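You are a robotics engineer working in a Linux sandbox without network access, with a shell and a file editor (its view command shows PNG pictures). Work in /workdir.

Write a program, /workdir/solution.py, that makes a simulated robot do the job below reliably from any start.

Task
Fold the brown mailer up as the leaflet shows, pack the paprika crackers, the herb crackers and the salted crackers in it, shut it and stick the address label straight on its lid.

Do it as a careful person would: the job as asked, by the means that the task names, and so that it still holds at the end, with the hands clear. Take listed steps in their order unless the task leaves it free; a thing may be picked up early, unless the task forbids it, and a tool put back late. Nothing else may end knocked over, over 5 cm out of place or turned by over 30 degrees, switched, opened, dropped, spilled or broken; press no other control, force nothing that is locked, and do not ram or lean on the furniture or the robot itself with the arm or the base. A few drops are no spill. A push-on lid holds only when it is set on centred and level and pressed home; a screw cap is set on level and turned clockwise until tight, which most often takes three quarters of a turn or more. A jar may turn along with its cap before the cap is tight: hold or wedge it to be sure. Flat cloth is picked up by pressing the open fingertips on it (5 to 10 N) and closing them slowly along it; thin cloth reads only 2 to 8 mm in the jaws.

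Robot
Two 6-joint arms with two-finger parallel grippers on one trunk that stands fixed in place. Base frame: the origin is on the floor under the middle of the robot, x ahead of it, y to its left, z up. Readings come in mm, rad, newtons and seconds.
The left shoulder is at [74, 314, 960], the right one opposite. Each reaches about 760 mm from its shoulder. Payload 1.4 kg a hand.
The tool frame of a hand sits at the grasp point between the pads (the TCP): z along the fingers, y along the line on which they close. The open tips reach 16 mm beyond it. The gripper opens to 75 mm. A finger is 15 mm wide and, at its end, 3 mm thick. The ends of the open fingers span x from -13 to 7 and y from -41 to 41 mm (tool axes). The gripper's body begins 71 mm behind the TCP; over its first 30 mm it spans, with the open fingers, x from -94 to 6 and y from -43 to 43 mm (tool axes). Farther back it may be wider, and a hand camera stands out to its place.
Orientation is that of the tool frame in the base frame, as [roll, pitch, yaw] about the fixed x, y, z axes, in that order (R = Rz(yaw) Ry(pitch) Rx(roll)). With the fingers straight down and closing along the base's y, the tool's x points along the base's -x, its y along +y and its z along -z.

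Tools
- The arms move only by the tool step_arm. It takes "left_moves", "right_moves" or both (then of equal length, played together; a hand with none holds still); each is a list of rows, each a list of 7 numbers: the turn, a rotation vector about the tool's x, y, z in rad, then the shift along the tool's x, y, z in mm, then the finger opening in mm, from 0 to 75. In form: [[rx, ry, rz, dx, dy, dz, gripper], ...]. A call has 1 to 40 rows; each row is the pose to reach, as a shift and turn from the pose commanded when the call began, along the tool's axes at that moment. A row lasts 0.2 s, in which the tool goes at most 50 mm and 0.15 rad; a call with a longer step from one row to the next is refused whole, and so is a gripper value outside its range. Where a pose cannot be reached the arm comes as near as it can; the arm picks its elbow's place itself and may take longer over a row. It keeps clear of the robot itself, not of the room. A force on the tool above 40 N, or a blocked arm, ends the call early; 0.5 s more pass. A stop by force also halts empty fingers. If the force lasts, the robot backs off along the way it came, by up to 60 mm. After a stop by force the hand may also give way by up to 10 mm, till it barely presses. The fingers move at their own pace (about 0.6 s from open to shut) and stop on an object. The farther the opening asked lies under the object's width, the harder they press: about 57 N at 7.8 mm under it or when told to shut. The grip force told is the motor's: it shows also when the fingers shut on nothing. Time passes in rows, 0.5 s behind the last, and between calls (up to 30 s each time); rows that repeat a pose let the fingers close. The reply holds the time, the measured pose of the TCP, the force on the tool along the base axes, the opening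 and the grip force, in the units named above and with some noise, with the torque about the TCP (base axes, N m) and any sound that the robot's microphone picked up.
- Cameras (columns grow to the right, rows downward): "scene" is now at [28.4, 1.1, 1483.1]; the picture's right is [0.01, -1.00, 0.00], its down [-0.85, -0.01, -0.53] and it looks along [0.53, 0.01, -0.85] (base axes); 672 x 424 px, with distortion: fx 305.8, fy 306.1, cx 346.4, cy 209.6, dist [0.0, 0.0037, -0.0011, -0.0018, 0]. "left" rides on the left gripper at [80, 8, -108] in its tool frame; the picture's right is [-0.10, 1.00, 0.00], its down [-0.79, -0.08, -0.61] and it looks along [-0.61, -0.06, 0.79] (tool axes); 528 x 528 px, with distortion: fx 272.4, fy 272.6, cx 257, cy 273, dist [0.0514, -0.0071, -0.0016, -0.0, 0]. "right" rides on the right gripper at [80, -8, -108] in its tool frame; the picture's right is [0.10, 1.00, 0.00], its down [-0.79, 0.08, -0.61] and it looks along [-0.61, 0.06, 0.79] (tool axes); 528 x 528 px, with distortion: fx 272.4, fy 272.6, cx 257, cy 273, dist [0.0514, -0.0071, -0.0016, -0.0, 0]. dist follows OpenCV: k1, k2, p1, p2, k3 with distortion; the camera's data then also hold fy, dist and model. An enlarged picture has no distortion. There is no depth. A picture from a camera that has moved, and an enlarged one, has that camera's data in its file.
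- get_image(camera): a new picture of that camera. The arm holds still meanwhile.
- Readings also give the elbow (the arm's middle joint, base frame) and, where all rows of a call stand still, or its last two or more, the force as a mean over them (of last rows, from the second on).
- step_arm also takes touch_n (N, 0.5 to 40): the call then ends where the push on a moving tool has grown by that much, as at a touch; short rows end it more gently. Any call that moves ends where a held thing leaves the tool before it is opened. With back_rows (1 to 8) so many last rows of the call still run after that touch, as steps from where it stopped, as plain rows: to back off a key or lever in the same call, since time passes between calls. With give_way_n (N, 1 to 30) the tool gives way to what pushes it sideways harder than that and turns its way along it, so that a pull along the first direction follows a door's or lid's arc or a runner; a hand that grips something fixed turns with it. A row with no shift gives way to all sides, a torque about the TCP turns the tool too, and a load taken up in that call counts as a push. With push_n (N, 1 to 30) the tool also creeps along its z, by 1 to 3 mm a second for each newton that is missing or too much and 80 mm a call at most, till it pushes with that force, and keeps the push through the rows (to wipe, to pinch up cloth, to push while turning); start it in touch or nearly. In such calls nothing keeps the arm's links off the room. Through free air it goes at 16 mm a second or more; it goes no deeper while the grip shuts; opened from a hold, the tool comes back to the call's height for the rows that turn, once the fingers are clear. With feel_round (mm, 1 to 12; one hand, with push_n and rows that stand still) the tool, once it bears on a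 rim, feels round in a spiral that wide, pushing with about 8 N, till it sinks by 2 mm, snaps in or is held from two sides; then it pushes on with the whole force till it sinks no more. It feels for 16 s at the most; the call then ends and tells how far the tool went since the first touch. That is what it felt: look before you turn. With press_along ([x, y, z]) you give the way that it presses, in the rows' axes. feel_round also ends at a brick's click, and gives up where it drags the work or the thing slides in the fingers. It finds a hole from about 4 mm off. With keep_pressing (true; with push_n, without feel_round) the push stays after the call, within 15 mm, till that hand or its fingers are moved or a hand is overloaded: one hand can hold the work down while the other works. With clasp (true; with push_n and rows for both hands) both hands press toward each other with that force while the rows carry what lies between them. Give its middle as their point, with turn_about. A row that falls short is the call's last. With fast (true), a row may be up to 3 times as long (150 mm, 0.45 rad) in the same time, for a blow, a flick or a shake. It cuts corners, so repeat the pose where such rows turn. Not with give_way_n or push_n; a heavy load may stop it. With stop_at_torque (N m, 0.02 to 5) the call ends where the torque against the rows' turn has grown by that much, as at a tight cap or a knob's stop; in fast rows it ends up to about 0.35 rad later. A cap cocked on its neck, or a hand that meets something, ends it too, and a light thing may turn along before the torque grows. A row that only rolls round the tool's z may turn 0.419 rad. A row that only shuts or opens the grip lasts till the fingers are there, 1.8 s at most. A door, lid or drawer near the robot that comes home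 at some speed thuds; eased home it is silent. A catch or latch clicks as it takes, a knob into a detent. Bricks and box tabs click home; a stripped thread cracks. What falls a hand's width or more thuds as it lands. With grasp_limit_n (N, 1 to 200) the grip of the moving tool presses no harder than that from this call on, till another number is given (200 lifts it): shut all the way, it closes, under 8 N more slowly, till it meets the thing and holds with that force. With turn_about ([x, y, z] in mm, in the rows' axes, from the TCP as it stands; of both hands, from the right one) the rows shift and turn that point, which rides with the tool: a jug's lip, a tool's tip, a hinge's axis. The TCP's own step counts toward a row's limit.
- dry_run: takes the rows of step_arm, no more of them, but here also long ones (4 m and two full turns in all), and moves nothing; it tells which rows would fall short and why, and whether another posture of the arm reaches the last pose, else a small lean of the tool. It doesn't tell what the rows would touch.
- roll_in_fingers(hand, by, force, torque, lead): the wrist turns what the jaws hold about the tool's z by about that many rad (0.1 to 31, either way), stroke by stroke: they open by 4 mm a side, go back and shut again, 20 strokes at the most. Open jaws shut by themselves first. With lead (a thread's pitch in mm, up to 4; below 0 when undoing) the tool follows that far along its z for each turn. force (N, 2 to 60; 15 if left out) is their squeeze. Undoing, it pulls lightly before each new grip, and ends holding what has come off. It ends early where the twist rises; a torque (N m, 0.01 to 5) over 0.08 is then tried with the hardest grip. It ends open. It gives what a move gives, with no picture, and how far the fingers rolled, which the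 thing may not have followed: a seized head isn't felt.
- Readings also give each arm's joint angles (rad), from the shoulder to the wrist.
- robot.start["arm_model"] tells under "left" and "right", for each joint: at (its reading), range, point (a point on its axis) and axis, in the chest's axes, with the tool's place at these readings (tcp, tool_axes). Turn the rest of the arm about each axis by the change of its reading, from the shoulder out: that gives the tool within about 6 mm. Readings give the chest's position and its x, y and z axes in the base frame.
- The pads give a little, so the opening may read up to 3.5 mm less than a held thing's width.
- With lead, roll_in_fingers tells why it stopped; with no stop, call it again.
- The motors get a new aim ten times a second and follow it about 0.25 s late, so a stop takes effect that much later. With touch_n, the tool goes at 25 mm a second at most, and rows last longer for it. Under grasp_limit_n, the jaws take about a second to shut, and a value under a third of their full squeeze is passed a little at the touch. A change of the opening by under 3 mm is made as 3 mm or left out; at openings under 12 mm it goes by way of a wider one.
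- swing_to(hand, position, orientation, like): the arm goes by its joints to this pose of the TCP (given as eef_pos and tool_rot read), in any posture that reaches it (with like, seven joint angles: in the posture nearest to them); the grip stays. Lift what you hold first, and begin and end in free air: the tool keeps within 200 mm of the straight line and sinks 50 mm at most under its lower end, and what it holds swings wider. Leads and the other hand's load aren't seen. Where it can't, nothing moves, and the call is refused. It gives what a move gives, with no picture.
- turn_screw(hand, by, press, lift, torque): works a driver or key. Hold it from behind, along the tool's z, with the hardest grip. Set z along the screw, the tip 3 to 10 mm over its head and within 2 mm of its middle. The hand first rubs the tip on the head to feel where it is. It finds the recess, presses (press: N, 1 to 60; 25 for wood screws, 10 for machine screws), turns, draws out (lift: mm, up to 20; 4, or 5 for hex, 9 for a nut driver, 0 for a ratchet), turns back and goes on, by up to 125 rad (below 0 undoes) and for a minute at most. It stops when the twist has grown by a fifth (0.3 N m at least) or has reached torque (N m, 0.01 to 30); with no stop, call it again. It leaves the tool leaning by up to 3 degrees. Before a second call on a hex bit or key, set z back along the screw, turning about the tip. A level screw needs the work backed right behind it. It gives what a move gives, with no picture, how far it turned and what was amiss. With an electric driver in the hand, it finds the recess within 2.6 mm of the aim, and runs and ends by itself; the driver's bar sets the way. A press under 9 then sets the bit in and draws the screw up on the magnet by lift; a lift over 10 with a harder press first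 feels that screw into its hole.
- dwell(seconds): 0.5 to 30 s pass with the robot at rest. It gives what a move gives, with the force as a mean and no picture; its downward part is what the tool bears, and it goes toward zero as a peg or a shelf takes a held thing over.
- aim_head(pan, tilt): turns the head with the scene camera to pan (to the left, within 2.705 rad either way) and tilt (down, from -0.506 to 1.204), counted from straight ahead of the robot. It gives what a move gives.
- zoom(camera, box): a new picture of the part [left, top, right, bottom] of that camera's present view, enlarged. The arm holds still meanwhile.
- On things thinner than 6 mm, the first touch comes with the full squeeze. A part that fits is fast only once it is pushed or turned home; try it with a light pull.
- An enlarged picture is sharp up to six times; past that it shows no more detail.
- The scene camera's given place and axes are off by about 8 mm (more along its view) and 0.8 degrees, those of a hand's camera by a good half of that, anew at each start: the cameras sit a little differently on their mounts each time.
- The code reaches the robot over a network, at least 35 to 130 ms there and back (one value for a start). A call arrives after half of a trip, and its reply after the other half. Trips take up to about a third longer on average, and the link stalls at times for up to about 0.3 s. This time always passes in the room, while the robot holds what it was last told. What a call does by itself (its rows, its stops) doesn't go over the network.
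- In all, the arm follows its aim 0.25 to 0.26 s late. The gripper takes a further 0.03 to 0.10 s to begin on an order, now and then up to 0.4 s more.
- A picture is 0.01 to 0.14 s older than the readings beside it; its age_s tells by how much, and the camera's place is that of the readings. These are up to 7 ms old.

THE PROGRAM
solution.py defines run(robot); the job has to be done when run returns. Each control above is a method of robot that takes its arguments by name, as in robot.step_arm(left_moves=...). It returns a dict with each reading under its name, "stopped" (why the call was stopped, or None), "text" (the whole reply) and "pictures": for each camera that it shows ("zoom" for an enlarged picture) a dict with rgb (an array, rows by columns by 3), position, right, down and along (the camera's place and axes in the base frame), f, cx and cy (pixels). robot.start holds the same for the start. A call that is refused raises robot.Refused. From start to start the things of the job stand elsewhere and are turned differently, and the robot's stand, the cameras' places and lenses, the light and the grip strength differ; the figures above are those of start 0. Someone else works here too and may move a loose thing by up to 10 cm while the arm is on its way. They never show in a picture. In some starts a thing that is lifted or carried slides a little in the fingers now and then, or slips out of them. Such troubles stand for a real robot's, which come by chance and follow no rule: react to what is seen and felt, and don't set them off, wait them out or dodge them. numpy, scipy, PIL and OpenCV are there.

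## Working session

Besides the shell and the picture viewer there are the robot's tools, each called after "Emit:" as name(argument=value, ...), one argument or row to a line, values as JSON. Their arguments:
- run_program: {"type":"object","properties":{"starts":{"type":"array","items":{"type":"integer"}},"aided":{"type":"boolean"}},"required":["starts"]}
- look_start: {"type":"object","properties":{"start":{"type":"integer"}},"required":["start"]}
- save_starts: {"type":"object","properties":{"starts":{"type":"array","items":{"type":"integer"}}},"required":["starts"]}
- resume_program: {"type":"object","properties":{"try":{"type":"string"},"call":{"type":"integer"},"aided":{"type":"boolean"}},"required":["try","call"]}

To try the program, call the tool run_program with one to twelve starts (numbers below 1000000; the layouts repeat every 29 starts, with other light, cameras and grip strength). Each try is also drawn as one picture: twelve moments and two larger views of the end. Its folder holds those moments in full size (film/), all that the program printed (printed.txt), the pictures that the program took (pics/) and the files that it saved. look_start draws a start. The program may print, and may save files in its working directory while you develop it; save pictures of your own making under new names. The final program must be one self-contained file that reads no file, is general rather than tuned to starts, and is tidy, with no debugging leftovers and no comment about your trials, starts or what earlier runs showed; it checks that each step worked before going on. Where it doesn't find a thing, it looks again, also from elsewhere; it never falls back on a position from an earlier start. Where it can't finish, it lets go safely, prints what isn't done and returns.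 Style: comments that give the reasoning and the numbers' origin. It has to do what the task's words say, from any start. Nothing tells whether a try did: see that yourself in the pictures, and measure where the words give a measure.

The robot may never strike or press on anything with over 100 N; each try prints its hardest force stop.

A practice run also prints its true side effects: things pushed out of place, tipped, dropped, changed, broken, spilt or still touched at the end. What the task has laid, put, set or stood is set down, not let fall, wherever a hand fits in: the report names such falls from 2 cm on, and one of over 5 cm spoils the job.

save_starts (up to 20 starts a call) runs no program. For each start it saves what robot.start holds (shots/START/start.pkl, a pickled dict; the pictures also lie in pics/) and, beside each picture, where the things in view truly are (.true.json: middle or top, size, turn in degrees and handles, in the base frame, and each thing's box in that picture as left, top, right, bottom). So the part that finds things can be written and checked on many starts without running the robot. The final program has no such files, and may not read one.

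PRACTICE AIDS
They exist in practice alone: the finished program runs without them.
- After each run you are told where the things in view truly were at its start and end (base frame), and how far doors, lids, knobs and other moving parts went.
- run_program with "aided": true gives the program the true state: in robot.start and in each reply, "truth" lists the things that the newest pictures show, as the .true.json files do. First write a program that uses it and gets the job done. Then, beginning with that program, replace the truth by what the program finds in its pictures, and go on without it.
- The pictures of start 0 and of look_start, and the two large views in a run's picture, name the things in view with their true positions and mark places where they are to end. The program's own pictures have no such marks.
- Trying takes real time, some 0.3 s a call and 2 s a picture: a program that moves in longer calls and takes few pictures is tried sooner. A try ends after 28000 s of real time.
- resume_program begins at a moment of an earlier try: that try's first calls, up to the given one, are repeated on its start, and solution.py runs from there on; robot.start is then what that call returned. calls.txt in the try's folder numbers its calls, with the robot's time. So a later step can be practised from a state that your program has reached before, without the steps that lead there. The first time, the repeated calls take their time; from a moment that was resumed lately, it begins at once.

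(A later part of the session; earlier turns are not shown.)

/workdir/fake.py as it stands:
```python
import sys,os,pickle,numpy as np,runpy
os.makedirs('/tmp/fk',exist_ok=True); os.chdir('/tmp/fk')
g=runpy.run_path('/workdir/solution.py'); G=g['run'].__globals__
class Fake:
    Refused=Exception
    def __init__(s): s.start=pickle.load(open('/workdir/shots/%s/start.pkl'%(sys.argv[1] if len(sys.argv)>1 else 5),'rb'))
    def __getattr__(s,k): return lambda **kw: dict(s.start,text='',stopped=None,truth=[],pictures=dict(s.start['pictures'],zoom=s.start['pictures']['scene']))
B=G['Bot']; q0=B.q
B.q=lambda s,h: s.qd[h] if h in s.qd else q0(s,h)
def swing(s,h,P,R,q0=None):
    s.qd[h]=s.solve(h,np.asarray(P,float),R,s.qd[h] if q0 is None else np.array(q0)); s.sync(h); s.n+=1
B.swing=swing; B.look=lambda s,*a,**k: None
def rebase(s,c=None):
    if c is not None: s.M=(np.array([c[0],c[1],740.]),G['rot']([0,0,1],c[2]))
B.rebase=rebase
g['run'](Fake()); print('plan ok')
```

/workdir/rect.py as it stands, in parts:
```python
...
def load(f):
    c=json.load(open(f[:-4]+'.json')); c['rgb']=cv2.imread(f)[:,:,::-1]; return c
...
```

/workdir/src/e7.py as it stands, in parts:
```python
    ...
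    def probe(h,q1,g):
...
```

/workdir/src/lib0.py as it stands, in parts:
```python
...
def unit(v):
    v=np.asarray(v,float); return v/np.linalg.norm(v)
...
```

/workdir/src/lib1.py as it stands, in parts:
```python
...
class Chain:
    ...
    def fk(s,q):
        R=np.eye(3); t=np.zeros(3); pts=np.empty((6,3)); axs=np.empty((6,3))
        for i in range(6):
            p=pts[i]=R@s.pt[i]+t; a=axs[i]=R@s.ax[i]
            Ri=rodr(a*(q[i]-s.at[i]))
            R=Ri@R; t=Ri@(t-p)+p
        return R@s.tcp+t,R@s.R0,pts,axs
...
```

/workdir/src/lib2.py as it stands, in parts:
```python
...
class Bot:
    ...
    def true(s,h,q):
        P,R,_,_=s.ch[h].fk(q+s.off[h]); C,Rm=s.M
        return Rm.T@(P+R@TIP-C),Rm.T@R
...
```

```bash
cd /workdir; cat > src/geo.py <<'EOF'
def _line(a,b,n): return list(np.linspace(a,b,n))
# x, y beyond the pad's face, z, radius
FINGER=np.array(_line((7,0,16,0),(7,0,-55,0),6)+[(-6,0,16,0),(-25,0,-8,0),(-47,0,-30,0),(-68,0,-48,0),(-94,0,-57,0)]
  +[(7,3,16,0),(-6,3,16,0),(7,4.5,1,0),(-15,4.5,4,0),(7,6.5,-14,0),(-30,6.5,-14,0),(7,15,-35,0),(-52,15,-35,0)]+_line((7,25,-55,0),(-94,25,-57,0),5))
HAND=np.array([(x,y,-79,9) for x in (-86,-65,-44,-23,-2) for y in (-37,-12,12,37)]+[(-44,0,z,30) for z in (-110,-135,-160,-185)]
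  +[(x,0,-120,8) for x in (0,20,40,60)]+[(80,0,-112,17)],float)
def body(ch,q,g):
    P,R,pts,axs=ch.fk(q)
    f=FINGER+[0,g/2,0,0]; t=np.vstack([f,f*[1,-1,1,1],HAND])
    w=pts[4]; out=unit(pts[4]-pts[5]); out=axs[4]*np.sign(axs[4]@out)
    arm=[(*(w+out*k),33) for k in (8,30)]+[(*(pts[3]+(w-out*40-pts[3])*k),34) for k in (0,.5)]+[(*(pts[3]+(pts[2]-pts[3])*k),40) for k in (.12,.3,.5,.7,1)]
    return np.vstack([np.c_[P+t[:,:3]@R.T,t[:,3]],arm])
def gap(A,B):
    return np.linalg.norm(A[:,None,:3]-B[None,:,:3],axis=2)-A[:,None,3]-B[None,:,3]
def boxgap(A,c,half):
    d=np.abs(A[:,:3]-c)-half
    return np.linalg.norm(np.maximum(d,0),axis=1)+np.minimum(d.max(1),0)-A[:,3]
EOF
cat > pr.py <<'EOF'
import pickle,sys,glob,os,collections
for f in ('lib0','lib1','geo'): exec(open(f'/workdir/src/{f}.py').read())
from scipy.optimize import least_squares
out=pickle.load(open('runs/027_start5/probe.pkl','rb')); st=pickle.load(open('/workdir/shots/5/start.pkl','rb'))
ch={h:Chain(st['arm_model'][h],np.array([0,0,960.])) for h in ('left','right')}
print(collections.Counter(o['why'] for o in out))
B=[body(ch['right'],o['q0']+(o['q1']-o['q0'])*(o['lo']+o['hi'])/2,o['g']) for o in out if 'body' in o['why']]
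f=lambda p:[boxgap(b,[0,0,p[1]],[p[0],400,p[2]]).min() for b in B]
r=least_squares(f,[150,890,20],loss='soft_l1',f_scale=3); print(r.x,np.sort(r.fun))
res=[]
nf=2*len(FINGER)
nm=lambda i:'fing' if i<nf else 'rail' if i<nf+20 else 'cyl' if i<nf+24 else 'stalk' if i<nf+28 else 'cam' if i<nf+29 else 'yaw' if i<nf+31 else 'l4' if i<nf+33 else 'fore'
D=collections.defaultdict(list); free=[]
for o in out[90:]:
    L=body(ch['left'],o['qo'],o['g'])
    if 'other' in o['why']:
        G=gap(body(ch['right'],o['q0']+(o['q1']-o['q0'])*(o['lo']+o['hi'])/2,o['g']),L); i,j=np.unravel_index(G.argmin(),G.shape); D[tuple(sorted((nm(i),nm(j))))].append(G.min())
    elif not o['why']: free.append(min(gap(body(ch['right'],o['q0']+(o['q1']-o['q0'])*t,o['g']),L).min() for t in np.linspace(.5,1,15)))
for k in sorted(D): print(k,np.sort(D[k]).round())
print('free',np.sort(free).round()[:20])
EOF
python3 pr.py
```

```text
Counter({'the arm would meet the other arm': 161, '': 98, "the arm would meet the robot's body": 51})
[160.7 802.3  51.6] [-13.6 -10.6  -8.2  -8.2  -7.9  -7.4  -6.7  -6.7  -6.   -5.3  -5.   -4.5  -4.2  -4.1  -3.8  -3.2  -2.4  -2.3  -2.   -1.7  -1.3  -1.3  -1.   -1.   -0.4   0.5   0.9   1.
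   1.1   1.5   1.5   1.7   2.5   2.9   2.9   3.    3.    3.7   3.7   4.4   4.6   5.1   5.4   7.    8.2   9.4  11.4  14.1  19.4  22.4  49. ]
('cam', 'cyl') [-28. -22. -18. -13. -12.  -9.  -9.  -8.]
('cam', 'rail') [-9. -0.]
('cam', 'stalk') [-6.]
('cam', 'yaw') [-15. -13. -10.  -7.  -6.  -5.  -5.  -3.  -2.   1.   7.   9.]
('cyl', 'fing') [-20. -16. -16. -13. -11. -11.   1.   2.   3.   5.]
('cyl', 'rail') [-11. -11.  -6.  -2.]
('cyl', 'yaw') [-7. -2. -1. -1.  2.  3.  4.  4.  4.]
('fing', 'rail') [-6. -5. -5. -4. -3. -3. -3. -2. -2. -2. -1. -0. -0. -0.  0.  1.  2.  3.  4.  7. 11.]
('fing', 'stalk') [2.]
('fing', 'yaw') [-5.]
('fore', 'yaw') [-11.  -4.   1.]
('l4', 'yaw') [-5.  1.  4.  6. 14. 15.]
('rail', 'rail') [-14. -13. -11. -10.  -9.  -9.  -9.  -8.  -8.  -7.  -7.  -7.  -7.  -6.  -6.  -5.  -5.  -3.  -3.  -2.  -1.]
('rail', 'stalk') [-10.]
('rail', 'yaw') [-5. -3. -3. -2. -2. -1. -1. -0.  0.  1.  1.  3.  6.  8.]
('yaw', 'yaw') [-13. -12. -11.  -9.  -9.  -8.  -7.  -7.  -6.  -6.  -5.  -4.  -3.  -2.  -1.   0.   0.   0.   1.   1.   1.   1.   2.   2.   2.   2.   2.   2.   3.   3.   3.   4.   4.
   4.   4.   5.   5.   5.   6.   7.   7.   8.  10.  10.  10.  10.  12.]
free [-22. -21. -19. -17. -16. -15. -14. -13. -12. -12. -12. -10. -10.  -9.  -9.  -8.  -6.  -5.  -5.  -5.]
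```

```bash
cd /workdir; cat >> pr.py <<'EOF'
for p0 in ([130,870,20],[110,890,10],[150,850,30]):
    r=least_squares(f,p0,loss='soft_l1',f_scale=3); print(r.x,r.cost)
r=least_squares(f,[130,870,20],loss='soft_l1',f_scale=3); p=r.x
for b in sorted(B,key=lambda b:boxgap(b,[0,0,p[1]],[p[0],400,p[2]]).argmin()):
    g=boxgap(b,[0,0,p[1]],[p[0],400,p[2]]); i=g.argmin(); print(nm(i),round(g[i]),b[i,:3].round(),end=' | ')
EOF
python3 pr.py | tail -4
```

```text
[160.7 402.1 451.8] 671.2116915920144
[228.9 870.3  -6.9] 967.3955762906884
[160.7 431.7 422.2] 671.2116915920141
fing -2 [159. -22. 813.] | fing 2 [ 162. -254.  854.] | fing 1 [ 162. -296.  794.] | fing -1 [ 159. -341.  844.] | fing 3 [ 164. -201.  820.] | fing 3 [ 163. -206.  855.] | fing 2 [ 162. -358.  836.] | fing -2 [158. -87. 822.] | fing 4 [ 162. -403.  805.] | fing 5 [164. -75. 858.] | fing 5 [ 165. -173.  851.] | fing -1 [160. -98. 852.] | fing 4 [ 158. -218.  858.] | fing 2 [ 158. -143.  855.] | fing 5 [162. -94. 859.] | fing 4 [ 158. -167.  858.] | fing 0 [ 160. -127.  806.] | fing 49 [ 179. -269.  899.] | fing 3 [ 164. -229.  848.] | fing 19 [ 173. -415.  839.] | fing 22 [ 167. -421.  824.] | fing 1 [162. -55. 848.] | fing 1 [ 162. -340.  831.] | rail -23 [ 147. -373.  755.] | rail -2 [ 163. -406.  829.] | rail -1 [158. -85. 862.] | rail -5 [ 165. -264.  786.] | rail -3 [162. -24. 860.] | rail 7 [ 169. -412.  861.] | rail -4 [160. -49. 859.] | rail -7 [ 162. -388.  829.] | rail -1 [ 168. -261.  850.] | rail -5 [ 165. -217.  850.] | rail 1 [ 170. -139.  843.] | rail -4 [ 165. -194.  848.] | rail 2 [ 163. -198.  865.] | rail -4 [165.  18. 856.] | rail -7 [161. -64. 856.] | rail -8 [161. -65. 837.] | cyl -8 [181.  45. 862.] | cam -11 [ 130. -140.  860.] | cam -7 [ 130. -191.  864.] | cam 8 [ 184. -364.  863.]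 | cam -5 [157. -64. 866.] | cam 11 [189. -89. 827.] | cam -8 [ 169. -372.  858.] | cam -6 [134. -32. 865.] | cam 9 [  94. -189.  880.] | cam 3 [ 162. -379.  874.] | cam -2 [141. -34. 869.] | cam 14 [192. -91. 849.] | 
```

```bash
cd /workdir; ls; ls src; cat mk.sh sh.sh; wc -l src/*.py *.py
```

```text
cal1.py
cal2.py
calout.pkl
fake.py
id1.py
id2.py
id3.py
kin.py
mk.sh
mont.py
ov.py
pics
pr.py
rect.py
runs
sh.sh
shots
solution.py
src
start0
e1.py
e2.py
e3.py
e4.py
e5.py
e6.py
e7.py
geo.py
lib0.py
lib1.py
lib2.py
vis0.py
cat src/lib0.py src/lib1.py src/vis0.py src/lib2.py src/$1.py > solution.py
python3 fake.py $2 2>&1 | tail -4 | cut -c1-200
d=$(ls -dt runs/* | head -1); echo $d; cat $d/log.txt | cut -c1-260; tail -3 $d/printed.txt; python3 mont.py pics/a.png ${1:-4} ${2:-480} $d/v*.png; date
   29 src/e1.py
   29 src/e2.py
   21 src/e3.py
   11 src/e4.py
   12 src/e5.py
   18 src/e6.py
   36 src/e7.py
   17 src/geo.py
   51 src/lib0.py
   29 src/lib1.py
  113 src/lib2.py
   31 src/vis0.py
   67 cal1.py
   42 cal2.py
   16 fake.py
   24 id1.py
   21 id2.py
   17 id3.py
   42 kin.py
   10 mont.py
   20 ov.py
   25 pr.py
   16 rect.py
  260 solution.py
  957 total
```

```bash
cd /workdir; cat src/lib0.py src/lib1.py src/lib2.py src/geo.py
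```

```text
import numpy as np, json, time, pickle
import cv2
from scipy.spatial.transform import Rotation as Rot
np.set_printoptions(precision=1,suppress=True,linewidth=170)
def unit(v):
    v=np.asarray(v,float); return v/np.linalg.norm(v)
def rot(axis,deg): return Rot.from_rotvec(unit(axis)*np.radians(deg)).as_matrix()
def frame(z,y=None,x=None):
    z=unit(z)
    if y is not None:
        y=unit(y-np.dot(y,z)*z); x=np.cross(y,z)
    else:
        x=unit(x-np.dot(x,z)*z); y=np.cross(z,x)
    return np.stack([x,y,z],1)
DOWN=np.diag([-1.,1,-1])
class Bot:
    def __init__(s,robot):
        s.r=robot; s.last=robot.start; s.cmd={}; s.grip={}
        for h in ('left','right'):
            s.cmd[h]=s.pose(h); s.grip[h]=s.last[h+'_grip_width']
    def pose(s,h):
        return np.array(s.last[h+'_eef_pos']),Rot.from_euler('xyz',s.last[h+'_tool_rot']).as_matrix()
    def path(s,h,way,v=40,w=0.14):
        P,R=s.cmd[h]; out=[]; g=s.grip[h]
        for wp in way:
            P1=P if wp[0] is None else np.asarray(wp[0],float); R1=R if len(wp)<2 or wp[1] is None else wp[1]
            if len(wp)>2 and wp[2] is not None: g=wp[2]
            rv=Rot.from_matrix(R.T@R1).as_rotvec()
            n=max(1,int(np.ceil(max(np.linalg.norm(P1-P)/v,np.linalg.norm(rv)/w))))
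            for k in range(1,n+1): out.append((P+(P1-P)*k/n,R@Rot.from_rotvec(rv*k/n).as_matrix(),g))
            P,R=P1,R1
        return out
    def go(s,left=None,right=None,v=40,w=0.14,tag='',**kw):
        ps={h:s.path(h,wy,v,w) for h,wy in (('left',left),('right',right)) if wy}
        n=max(len(p) for p in ps.values())
        for h in ps: ps[h]+= [ps[h][-1]]*(n-len(ps[h]))
        for a in range(0,n,40):
            args={}
            for h,p in ps.items():
                P,R=s.cmd[h]
                args[h+'_moves']=[[*map(float,Rot.from_matrix(R.T@r).as_rotvec()),*map(float,R.T@(q-P)),float(g)] for q,r,g in p[a:a+40]]
            s.last=s.r.step_arm(**args,**kw)
            for h,p in ps.items():
                q,r,g=p[a:a+40][-1]; s.cmd[h]=(q,r); s.grip[h]=g
            if s.last['stopped']:
                for h in ps: s.cmd[h]=s.pose(h)
                break
        for h in ps:
            P,R=s.pose(h); q,r,g=ps[h][-1]
            print(f"{tag} t={s.last['time']:.1f} {h[0]} at",P,'err',P-q,'rot',np.degrees(Rot.from_matrix(R@r.T).as_rotvec()),'F',np.array(s.last[h+'_ft_force']),'g',s.last[h+'_grip_width'],s.last['stopped'] or '')
        return s.last
def rodr(v):
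    return cv2.Rodrigues(np.asarray(v,float))[0]
def logr(R):
    return Rot.from_matrix(R).as_rotvec()
class Chain:
    def __init__(s, m, chest):
        s.idx=[0,1,3,4,5,6]
        s.at=np.array(m['at'])[s.idx]; s.rng=np.array(m['range'])[s.idx]
        s.pt=np.array(m['point'])[s.idx]+chest; s.ax=np.array(m['axis'])[s.idx]
        s.ax/=np.linalg.norm(s.ax,axis=1)[:,None]
        s.tcp=np.array(m['tcp'])+chest; s.R0=Rot.from_matrix(np.array(m['tool_axes']).T).as_matrix()
    def fk(s,q):
        R=np.eye(3); t=np.zeros(3); pts=np.empty((6,3)); axs=np.empty((6,3))
        for i in range(6):
            p=pts[i]=R@s.pt[i]+t; a=axs[i]=R@s.ax[i]
            Ri=rodr(a*(q[i]-s.at[i]))
            R=Ri@R; t=Ri@(t-p)+p
        return R@s.tcp+t,R@s.R0,pts,axs
    def ik(s,P,R,q0,it=60,margin=0.04):
        q=np.array(q0,float)
        for k in range(it):
            p,r,pts,axs=s.fk(q)
            e=np.r_[(P-p)/200,logr(R@r.T)]
            if np.linalg.norm(e)<2e-4: break
            J=np.vstack([np.cross(axs,p-pts).T/200,axs.T])
            dq=np.linalg.solve(J.T@J+1e-3*np.eye(6),J.T@e)
            dq*=min(1,0.4/np.abs(dq).max())
            q=np.clip(q+dq,s.rng[:,0]+margin,s.rng[:,1]-margin)
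        return q,np.linalg.norm(e)
LOG=open('log.txt','w')
def log(*a): print(*a,file=LOG,flush=True)
TIP=np.array([0,0,16.]); PLAY=np.radians([0.16,0.7,0.43,0.24,0.33,0.27]); KP=np.array([80,80,80,10,10,10.])
class Bot:
    """waypoints are (tip position, R, grip) in the mailer frame (origin on the table)"""
    def __init__(s,robot,model,off,M):
        s.r=robot; s.last=robot.start; s.M=M; s.off={h:np.radians(off[h]) for h in off}; s.n=0; s.rec=[]; s.model=model
        s.ch={h:Chain(model[h],np.array([0,0,960.])) for h in off}
        s.qc={}; s.qd={}; s.sg={}; s.F={}; s.grip={}; s.cmd={}
        for h in off: s.sync(h); s.grip[h]=s.last[h+'_grip_width']
    def q(s,h):
        P,R=np.array(s.last[h+'_eef_pos']),Rot.from_euler('xyz',s.last[h+'_tool_rot']).as_matrix()
        return s.ch[h].ik(P,R,np.array(s.last[h+'_joint angles'])[s.ch[h].idx],margin=-0.1)[0]
    def sync(s,h): s.qc[h]=s.q(h); s.qd[h]=s.qc[h].copy(); s.sg[h]=np.zeros(6); s.F[h]=np.zeros(3)
    def true(s,h,q):
        P,R,_,_=s.ch[h].fk(q+s.off[h]); C,Rm=s.M
        return Rm.T@(P+R@TIP-C),Rm.T@R
    def pose(s,h): return s.true(h,s.q(h))
    def aim(s,h): return s.true(h,s.qd[h])
    def solve(s,h,P,R,q):
        C,Rm=s.M; Rw=Rm@R
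        q,e=s.ch[h].ik(C+Rm@P-Rw@TIP,Rw,q+s.off[h],margin=0.02)
        if e>2e-3: raise RuntimeError(f'unreachable {h} {P} {q} {e}')
        return q-s.off[h]
    def path(s,h,way,v,w):
        P,R=s.aim(h); out=[]; g=s.grip[h]; q=s.qd[h]; sg=s.sg[h]; F=s.F[h]; qc=s.qc[h]
        for wp in way:
            wp=list(wp)+[None]*4
            P1=P if wp[0] is None else np.asarray(wp[0],float); R1=R if wp[1] is None else wp[1]
            if wp[2] is not None: g=wp[2]
            F1=np.zeros(3) if wp[3] is None else np.asarray(wp[3],float)
            rv=logr(R.T@R1)
            n=max(1,int(np.ceil(max(np.linalg.norm(P1-P)/v,np.linalg.norm(rv)/w,np.linalg.norm(F1-F)/5))))
            for k in range(1,n+1):
                q1=s.solve(h,P+(P1-P)*k/n,R@rodr(rv*k/n),q)
                sg=np.clip(sg+(q1-q)/np.radians(0.08),-1,1); q=q1
                Fk=F+(F1-F)*k/n
                p,r,pts,axs=s.ch[h].fk(q); tau=np.cross(axs,p+r@TIP-pts)@(s.M[1]@Fk)/1000
                c=q+PLAY*sg+tau/KP; p1,r1,_,_=s.ch[h].fk(c); p0,r0,_,_=s.ch[h].fk(qc)
                m=int(np.ceil(max(np.linalg.norm(p1-p0)/48,np.linalg.norm(logr(r0.T@r1))/0.145,1e-6)))
                for i in range(1,m+1): out.append((qc+(c-qc)*i/m,g,q,sg,Fk))
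                qc=c
            P,R,F=P1,R1,F1
        return out
    def swing(s,h,P,R,q0=None):
        q=s.solve(h,np.asarray(P,float),R,s.qd[h] if q0 is None else np.array(q0)); P,R,_,_=s.ch[h].fk(q)
        s.last=s.r.swing_to(hand=h,position=P.tolist(),orientation=Rot.from_matrix(R).as_euler('xyz').tolist(),like=np.insert(q,2,0).tolist()); s.n+=1
        s.sync(h); s.qc[h]=q; s.save(); log(s.n,'swing',h,s.pose(h)[0],s.last['stopped'] or '')
    def go(s,left=None,right=None,v=35,w=0.11,tag='',**kw):
        ps={h:s.path(h,wy,v,w) for h,wy in (('left',left),('right',right)) if wy}
        n=max(len(p) for p in ps.values())
        for h in ps: ps[h]+= [ps[h][-1]]*(n-len(ps[h]))
        for a in range(0,n,40):
            args={}
            for h,p in ps.items():
                P,R,_,_=s.ch[h].fk(s.qc[h]); rows=[]
                for q,g,*_ in p[a:a+40]:
                    p1,r1,_,_=s.ch[h].fk(q); rows.append([*map(float,logr(R.T@r1)),*map(float,R.T@(p1-P)),float(g)])
                args[h+'_moves']=rows
            s.last=s.r.step_arm(**args,**kw); s.n+=1
            for h,p in ps.items(): s.qc[h],s.grip[h],s.qd[h],s.sg[h],s.F[h]=p[a:a+40][-1]
            short=[h for h in ps if any(k.startswith(h+' hand out of reach') for k in s.last)]
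            if s.last['stopped'] or short:
                for h in (s.qc if s.last['stopped'] else short): s.sync(h)
                break
        s.save()
        extra=[l[:170] for l in s.last['text'].split('\n') if not l.startswith(('left_','right_','time','chest','head','stops so','left joints','right joints'))]
        for h in ps:
            P,R=s.pose(h); q,r=s.true(h,ps[h][-1][2])
            log(s.n,f"{tag} t={s.last['time']:.1f} {h[0]} at",P,'err',P-q,'F',s.M[1].T@s.last[h+'_ft_force'],'M',np.round(100*s.M[1].T@s.last[h+'_moment']),'rot',np.degrees(logr(R@r.T)),'g',s.last[h+'_grip_width'],*extra)
        return s.last
    def ok(s,h,way):
        try: p=s.path(h,way,70,0.25)
        except RuntimeError as e: return str(e)
        P,R,_,_=s.ch[h].fk(s.qc[h]); rows=[]
        for i in np.unique(np.linspace(0,len(p)-1,40).round().astype(int)):
            p1,r1,_,_=s.ch[h].fk(p[i][0]); rows.append([*map(float,logr(R.T@r1)),*map(float,R.T@(p1-P)),float(p[i][1])])
        t=s.r.dry_run(**{h+'_moves':rows})['text']; s.n+=1
        return '' if 'fall short' not in t else t[t.index('('):][:90]
    def save(s):
        s.rec.append((s.n,pickle.dumps({k:v for k,v in s.__dict__.items() if k in ('qc','qd','sg','F','grip','M','off','n')})))
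        pickle.dump(s.rec,open('rec.pkl','wb'))
    def resume(s,run,n):
        s.rec=[r for r in pickle.load(open(f'/workdir/runs/{run}/rec.pkl','rb')) if r[0]<=n]
        s.__dict__.update(pickle.loads(s.rec[-1][1])); s.n=n
    def rebase(s,c=None):
        t=[t for t in s.r.get_image(camera='scene')['truth'] if t['name']=='brown mailer']; s.n+=1
        if t: s.M=(np.array([*t[0]['centre'][:2],740.]),rot([0,0,1],t[0]['yaw']+90)); log(s.n,'rebase',s.M[0],t[0]['yaw']+90)
        else: log('rebase failed')
        s.save()
    def look(s,tag='',cam='scene',c=(30,0,40),half=200):
        if cam=='scene':
            v=s.scene; u=v.proj(s.M[0]+s.M[1]@np.array(c,float)); k=half*0.36
            r=s.r.zoom(camera='scene',box=[float(x) for x in (u[0]-k,u[1]-k*.63,u[0]+k,u[1]+k*.63)])
        else: r=s.r.get_image(camera=cam)
        s.n+=1
        Image.fromarray(list(r['pictures'].values())[0]['rgb']).save(f'v{s.n:03d}_{tag}.png')
        o=[]
        for t in r.get('truth',[]):
            if 'now' in t: o.append(''.join(w[0] for w in t['name'].split()[2:])+'=%.0f'%t['now'])
            elif t['name']=='brown mailer': o.append('box '+str(s.M[1].T@(np.array(t['centre'])-s.M[0]))+' yaw %s tilt %s'%(t['yaw'],t['tilt']))
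        log(s.n,'   LOOK',tag,*sorted(x for x in o if not x.endswith(('=0','=-0'))))
from PIL import Image
def bot0(robot):
    st=pickle.load(open('/workdir/shots/0/start.pkl','rb'))
    b=Bot(robot,st['arm_model'],{'left':[-0.52,0.53,-0.27,1.01,-0.7,-1.1],'right':[0.3,0.35,-0.16,0.62,2.0,2.43]},(np.array([451,-2,740.]),rot([0,0,1],13.3)))
    b.scene=View(st['pictures']['scene'])
    return b
def bot5(robot):
    st=pickle.load(open('/workdir/shots/5/start.pkl','rb'))
    b=Bot(robot,st['arm_model'],{'left':[0.04,0.8,-0.9,2.54,2.48,-0.27],'right':[-0.68,-1.21,1.89,-2.36,-2.12,-1.33]},(np.array([450,-120,740.]),rot([0,0,1],0)))
    b.scene=View(st['pictures']['scene'])
    return b
def _line(a,b,n): return list(np.linspace(a,b,n))
# x, y beyond the pad's face, z, radius
FINGER=np.array(_line((7,0,16,0),(7,0,-55,0),6)+[(-6,0,16,0),(-25,0,-8,0),(-47,0,-30,0),(-68,0,-48,0),(-94,0,-57,0)]
  +[(7,3,16,0),(-6,3,16,0),(7,4.5,1,0),(-15,4.5,4,0),(7,6.5,-14,0),(-30,6.5,-14,0),(7,15,-35,0),(-52,15,-35,0)]+_line((7,25,-55,0),(-94,25,-57,0),5))
HAND=np.array([(x,y,-79,9) for x in (-86,-65,-44,-23,-2) for y in (-37,-12,12,37)]+[(-44,0,z,30) for z in (-110,-135,-160,-185)]
  +[(x,0,-120,8) for x in (0,20,40,60)]+[(80,0,-112,17)],float)
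def body(ch,q,g):
    P,R,pts,axs=ch.fk(q)
    f=FINGER+[0,g/2,0,0]; t=np.vstack([f,f*[1,-1,1,1],HAND])
    w=pts[4]; out=unit(pts[4]-pts[5]); out=axs[4]*np.sign(axs[4]@out)
    arm=[(*(w+out*k),33) for k in (8,30)]+[(*(pts[3]+(w-out*40-pts[3])*k),34) for k in (0,.5)]+[(*(pts[3]+(pts[2]-pts[3])*k),40) for k in (.12,.3,.5,.7,1)]
    return np.vstack([np.c_[P+t[:,:3]@R.T,t[:,3]],arm])
def gap(A,B):
    return np.linalg.norm(A[:,None,:3]-B[None,:,:3],axis=2)-A[:,None,3]-B[None,:,3]
def boxgap(A,c,half):
    d=np.abs(A[:,:3]-c)-half
    return np.linalg.norm(np.maximum(d,0),axis=1)+np.minimum(d.max(1),0)-A[:,3]
```

View /workdir/pics/leaf.png

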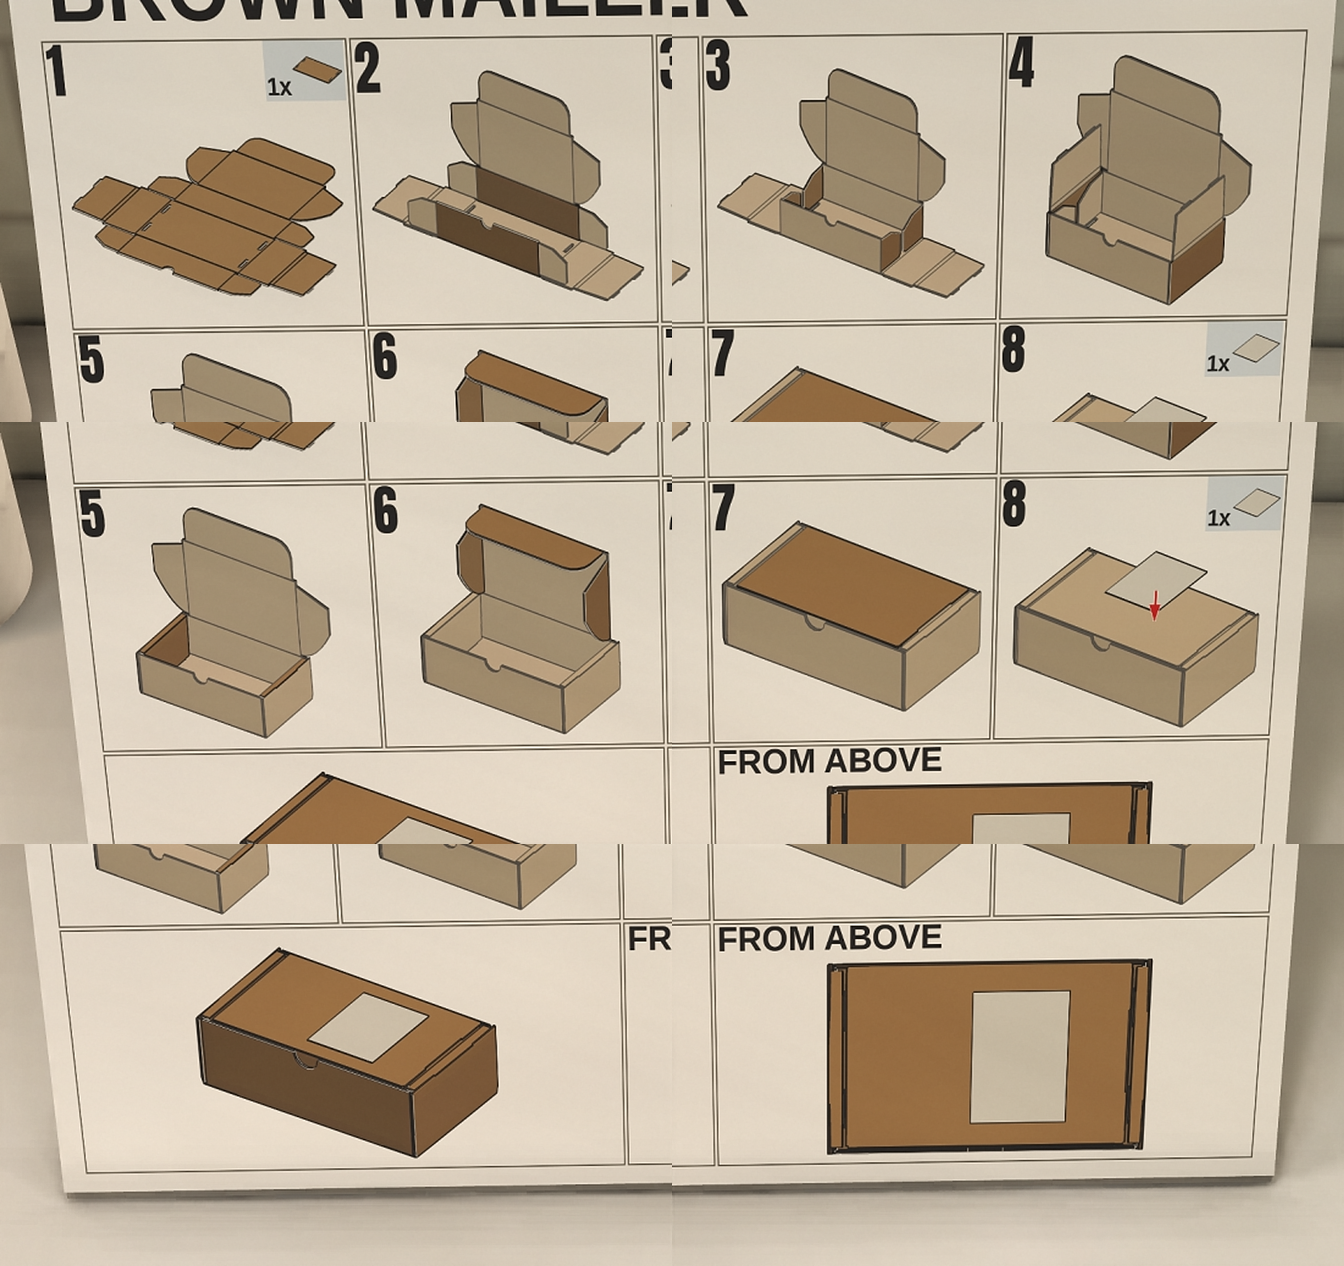

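View /workdir/start0/pics/000_scene.png

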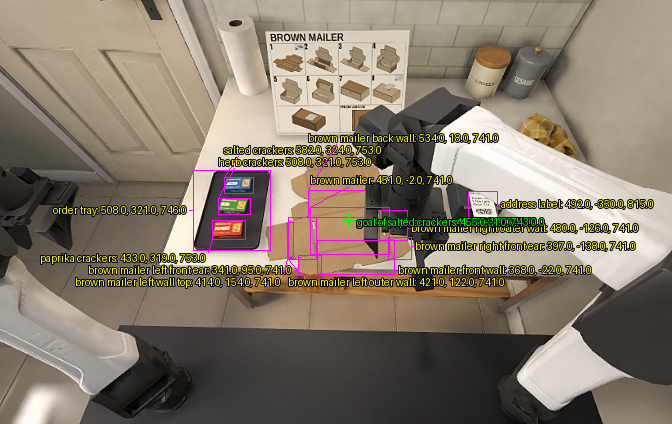

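```bash
cd /workdir; cat fake.py; cat src/e6.py; cat src/vis0.py; python3 - <<'E'
import pickle,json,glob
for s in range(15):
    t=json.load(open(glob.glob(f'shots/{s}/pics/*scene.true.json')[0]))
    t=t if isinstance(t,list) else t.get('things',t)
    d={x['name']:x for x in t}
    f=lambda n:(d[n].get('centre') or d[n].get('top'))[:2]+[d[n].get('yaw')] if n in d else None
    print(s,f('brown mailer'),f('order tray'),f('address label'),[f(n+' crackers') for n in('paprika','herb','salted')])
E
```

```text
import sys,os,pickle,numpy as np,runpy
os.makedirs('/tmp/fk',exist_ok=True); os.chdir('/tmp/fk')
g=runpy.run_path('/workdir/solution.py'); G=g['run'].__globals__
class Fake:
    Refused=Exception
    def __init__(s): s.start=pickle.load(open('/workdir/shots/%s/start.pkl'%(sys.argv[1] if len(sys.argv)>1 else 5),'rb'))
    def __getattr__(s,k): return lambda **kw: dict(s.start,text='',stopped=None,truth=[],pictures=dict(s.start['pictures'],zoom=s.start['pictures']['scene']))
B=G['Bot']; q0=B.q
B.q=lambda s,h: s.qd[h] if h in s.qd else q0(s,h)
def swing(s,h,P,R,q0=None):
    s.qd[h]=s.solve(h,np.asarray(P,float),R,s.qd[h] if q0 is None else np.array(q0)); s.sync(h); s.n+=1
B.swing=swing; B.look=lambda s,*a,**k: None
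def rebase(s,c=None):
    if c is not None: s.M=(np.array([c[0],c[1],740.]),G['rot']([0,0,1],c[2]))
B.rebase=rebase
g['run'](Fake()); print('plan ok')
def run(robot):
    b=bot5(robot); b.resume('024_start5',90)
    def wall(a,r,y,n=0):
        c,s=np.cos(np.radians(a)),np.sin(np.radians(a))
        return np.array([-56.5-r*c+n*s,y,1.4+r*s+n*c])
    RL=rot([1,0,0],-12)@rot([0,1,0],-18)@DOWN
    H=np.array([25,130,3.]); b.sync('left')
    b.go(left=[([20,72,30],)]); b.swing('left',H+[0,0,60],RL)
    R=lambda t: rot([0,1,0],-t)@rot([1,0,0],12)@DOWN
    b.swing('right',wall(13,35,-106,80),R(15))
    b.go(right=[(wall(13,35,-106,25),R(15),60)],v=15)
    b.go(right=[(wall(13,35,-100,25),R(15),0)]*4,v=15)
    for a in (20,30,45,60,72):
        b.go(right=[(wall(a,35,-100,25),R(28-a),0)]*2,v=5,w=0.06)
        b.look('at',cam='right')
    b.go(right=[(None,None,60)]*4)
    b.go(right=[(wall(65,35,-100,22)+[0,-20,70],R(0),60)])
    b.look('free',cam='right')
def mirror(pts): return [(x,-y) for x,y in pts]
HALF=[(-103.5,0),(-104.9,5.2),(-108.6,9),(-114,10.5),(-114,95.5),(-112,96),(-110.3,123.4),(-96.3,147.7),(-62.8,147.7),(-59.3,144.5),
      (-58,144.5),(-58,157.3),(-53.5,157.3),(-50.8,219.6),(-40.5,219.6),(-38.5,222.5),(-20,222.5),(-18,219.6),(18,219.6),(20,222.5),(38.5,222.5),(40.5,219.6),
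      (50.8,219.6),(53.5,157.3),(58,157.3),(58,144.5),(59.3,144.5),(62.8,147.7),(96.3,147.7),(110.3,123.4),(112,96),(117,96),(119.5,99),(123.5,105),(131.3,113.3),(147.8,126.4),(163.5,136.1),(200.3,136.1),(217.2,87.7),
      (223.7,87.7),(223.7,82.2),(254.5,82.2),(262.5,80.6),(269.3,76),(273.9,69.2),(275.5,61),(275.5,0)]
OUTLINE=np.array(HALF+mirror(HALF[-2:0:-1]))
def samples(poly,step):
    P=[];N=[]
    for a,b in zip(poly,np.roll(poly,-1,0)):
        L=np.linalg.norm(b-a)
        if L<7: continue
        n=max(1,int((L-4)/step)); d=(b-a)/L
        for k in range(n): P.append(a+d*(2+(L-4)*(k+.5)/n)); N.append([-d[1],d[0]])
    return np.array(P),np.array(N)
class View:
    def __init__(s,pic):
        s.rgb=pic['rgb']; s.P=np.array(pic['position'],float)
        s.R=Rot.from_matrix(np.stack([pic['right'],pic['down'],pic['along']],1)).as_matrix()
        s.f=np.array([pic['f'],pic.get('fy',pic['f'])]); s.c=np.array([pic['cx'],pic['cy']]); s.dist=pic.get('dist')
    def px(s,d):
        z=np.maximum(d[...,2],1e-3); x=d[...,0]/z; y=d[...,1]/z
        if s.dist is not None:
            k1,k2,p1,p2,k3=s.dist; r2=np.minimum(x*x+y*y,3); g=1+k1*r2+k2*r2*r2+k3*r2**3
            x,y=x*g+2*p1*x*y+p2*(r2+2*x*x), y*g+p1*(r2+2*y*y)+2*p2*x*y
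        return np.stack([x,y],-1)*s.f+s.c
    def proj(s,X,P=None,R=None):
        return s.px((X-(s.P if P is None else P))@(s.R if R is None else R))
def bil(im,uv):
    sh=uv.shape[:-1]; u=uv.reshape(sh[0],-1,2).astype(np.float32)
    o=cv2.remap(im,u[...,0],u[...,1],cv2.INTER_LINEAR,borderMode=cv2.BORDER_CONSTANT,borderValue=np.nan)
    return o.reshape(sh+im.shape[2:])
0 [451.0, -2.0, -77.0] [508.0, 321.0, -88.0] [492.0, -350.0, -90.0] [[433.0, 319.0, -85.0], [508.0, 321.0, -92.0], [582.0, 324.0, -86.0]]
1 [408.0, -48.0, -93.0] None [424.0, -404.0, -94.0] [[403.0, 325.0, -85.0], [478.0, 328.0, -92.0], [553.0, 331.0, -86.0]]
2 [477.0, 116.0, -82.0] None [420.0, -218.0, -96.0] [[440.0, 447.0, -80.0], [515.0, 456.0, -87.0], [589.0, 466.0, -81.0]]
3 [434.0, -57.0, -86.0] [465.0, 270.0, -90.0] [426.0, -414.0, -91.0] [[390.0, 270.0, -87.0], [465.0, 270.0, -94.0], [540.0, 270.0, -88.0]]
4 [426.0, 41.0, -101.0] [506.0, 406.0, -97.0] [426.0, -313.0, -87.0] [[432.0, 415.0, -94.0], [506.0, 406.0, -101.0], [581.0, 396.0, -95.0]]
5 [450.0, -120.0, -90.0] None [442.0, -450.0, -90.0] [[415.0, 313.0, -174.0], [419.0, 238.0, 179.0], [422.0, 163.0, -175.0]]
6 [477.0, 101.0, -75.0] None [455.0, -264.0, -96.0] [[440.0, 420.0, -87.0], [515.0, 420.0, -94.0], [590.0, 420.0, -88.0]]
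7 [409.0, -101.0, -68.0] None [401.0, -464.0, -95.0] [[516.0, 245.0, -95.0], [590.0, 234.0, -102.0], [665.0, 224.0, -96.0]]
8 [393.0, -52.0, -86.0] None [392.0, -450.0, -90.0] [[393.0, 271.0, -102.0], [465.0, 251.0, -109.0], [538.0, 231.0, -103.0]]
9 [451.0, 20.0, -98.0] [497.0, 337.0, -97.0] [443.0, -384.0, -73.0] [[422.0, 346.0, -94.0], [497.0, 337.0, -101.0], [571.0, 328.0, -95.0]]
10 [350.0, -6.0, -86.0] None [378.0, -371.0, -82.0] [[340.0, 320.0, -87.0], [415.0, 320.0, -94.0], [490.0, 320.0, -88.0]]
11 [387.0, -7.0, -77.0] None [411.0, -412.0, -89.0] [[462.0, 305.0, -102.0], [535.0, 285.0, -109.0], [607.0, 266.0, -103.0]]
12 [426.0, 37.0, -83.0] None [386.0, -326.0, -77.0] [[512.0, 366.0, -86.0], [587.0, 367.0, -93.0], [662.0, 368.0, -87.0]]
13 [455.0, -81.0, -96.0] None [481.0, -458.0, -88.0] [[448.0, 245.0, -90.0], [523.0, 241.0, -97.0], [598.0, 237.0, -91.0]]
14 [468.0, 118.0, -85.0] None [422.0, -237.0, -91.0] [[636.0, 407.0, 75.0], [565.0, 431.0, 68.0], [494.0, 455.0, 74.0]]
```

```bash
cd /workdir; cat > /tmp/a.py <<'E'
exec(open('src/lib0.py').read()); exec(open('src/lib1.py').read())
np.set_printoptions(precision=3)
for s in (0,5):
  st=pickle.load(open(f'shots/{s}/start.pkl','rb'))
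  print(st['chest position'],st['chest axes'])
  for h in ('left','right'):
    ch=Chain(st['arm_model'][h],np.array([0,0,960.]))
    P,R,pts,axs=ch.fk(np.array([0,0,np.pi/2,0,np.pi/2,0]))
    print(h,P,R.ravel()); print(np.c_[pts,axs])
E
python3 /tmp/a.py
```

```text
[-0.0, -0.1, 960.0] [[1.0, 0.0, 0.0], [0.0, 1.0, 0.0], [0.0, 0.0, 1.0]]
left [ 565.251  300.055 1239.914] [-0. -0.  1. -0.  1.  0. -1. -0. -0.]
[[  60.     300.     919.1      0.       0.      -1.   ]
 [  80.011  299.94   960.       0.       1.       0.   ]
 [  79.992  299.928 1224.014    0.       1.      -0.   ]
 [ 325.024  299.991 1283.916    0.       1.      -0.   ]
 [ 399.013  300.011 1323.359    0.       0.       1.   ]
 [ 434.332  300.02  1283.909   -1.      -0.       0.   ]]
right [ 565.302 -299.952 1240.066] [-0.  0.  1. -0.  1. -0. -1. -0. -0.]
[[  60.    -300.     919.1      0.       0.       1.   ]
 [  79.981 -299.966  960.       0.       1.       0.   ]
 [  79.975 -299.953 1223.964    0.       1.       0.   ]
 [ 324.974 -300.027 1283.996    0.       1.      -0.   ]
 [ 399.005 -300.046 1323.507   -0.       0.      -1.   ]
 [ 434.274 -299.985 1283.983    1.      -0.      -0.   ]]
[0.0, -0.1, 960.0] [[1.0, 0.0, 0.0], [0.0, 1.0, 0.0], [0.0, 0.0, 1.0]]
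left [ 565.291  299.931 1240.036] [-0.  0.  1.  0.  1. -0. -1.  0. -0.]
[[  60.     300.     919.1      0.       0.      -1.   ]
 [  80.014  299.95   960.       0.       1.       0.   ]
 [  80.024  299.958 1223.973    0.       1.      -0.   ]
 [ 324.991  300.014 1284.013    0.       1.       0.   ]
 [ 399.029  299.984 1323.475    0.      -0.       1.   ]
 [ 434.294  299.986 1284.063   -1.       0.       0.   ]]
right [ 565.294 -300.019 1239.992] [ 0.  0.  1. -0.  1. -0. -1. -0.  0.]
[[  60.    -300.     919.1      0.       0.       1.   ]
 [  80.052 -299.976  960.      -0.       1.       0.   ]
 [  79.977 -300.009 1223.983   -0.       1.      -0.   ]
 [ 325.013 -299.982 1283.949   -0.       1.      -0.   ]
 [ 398.938 -299.982 1323.435    0.       0.      -1.   ]
 [ 434.314 -299.982 1283.964    1.      -0.       0.   ]]
```

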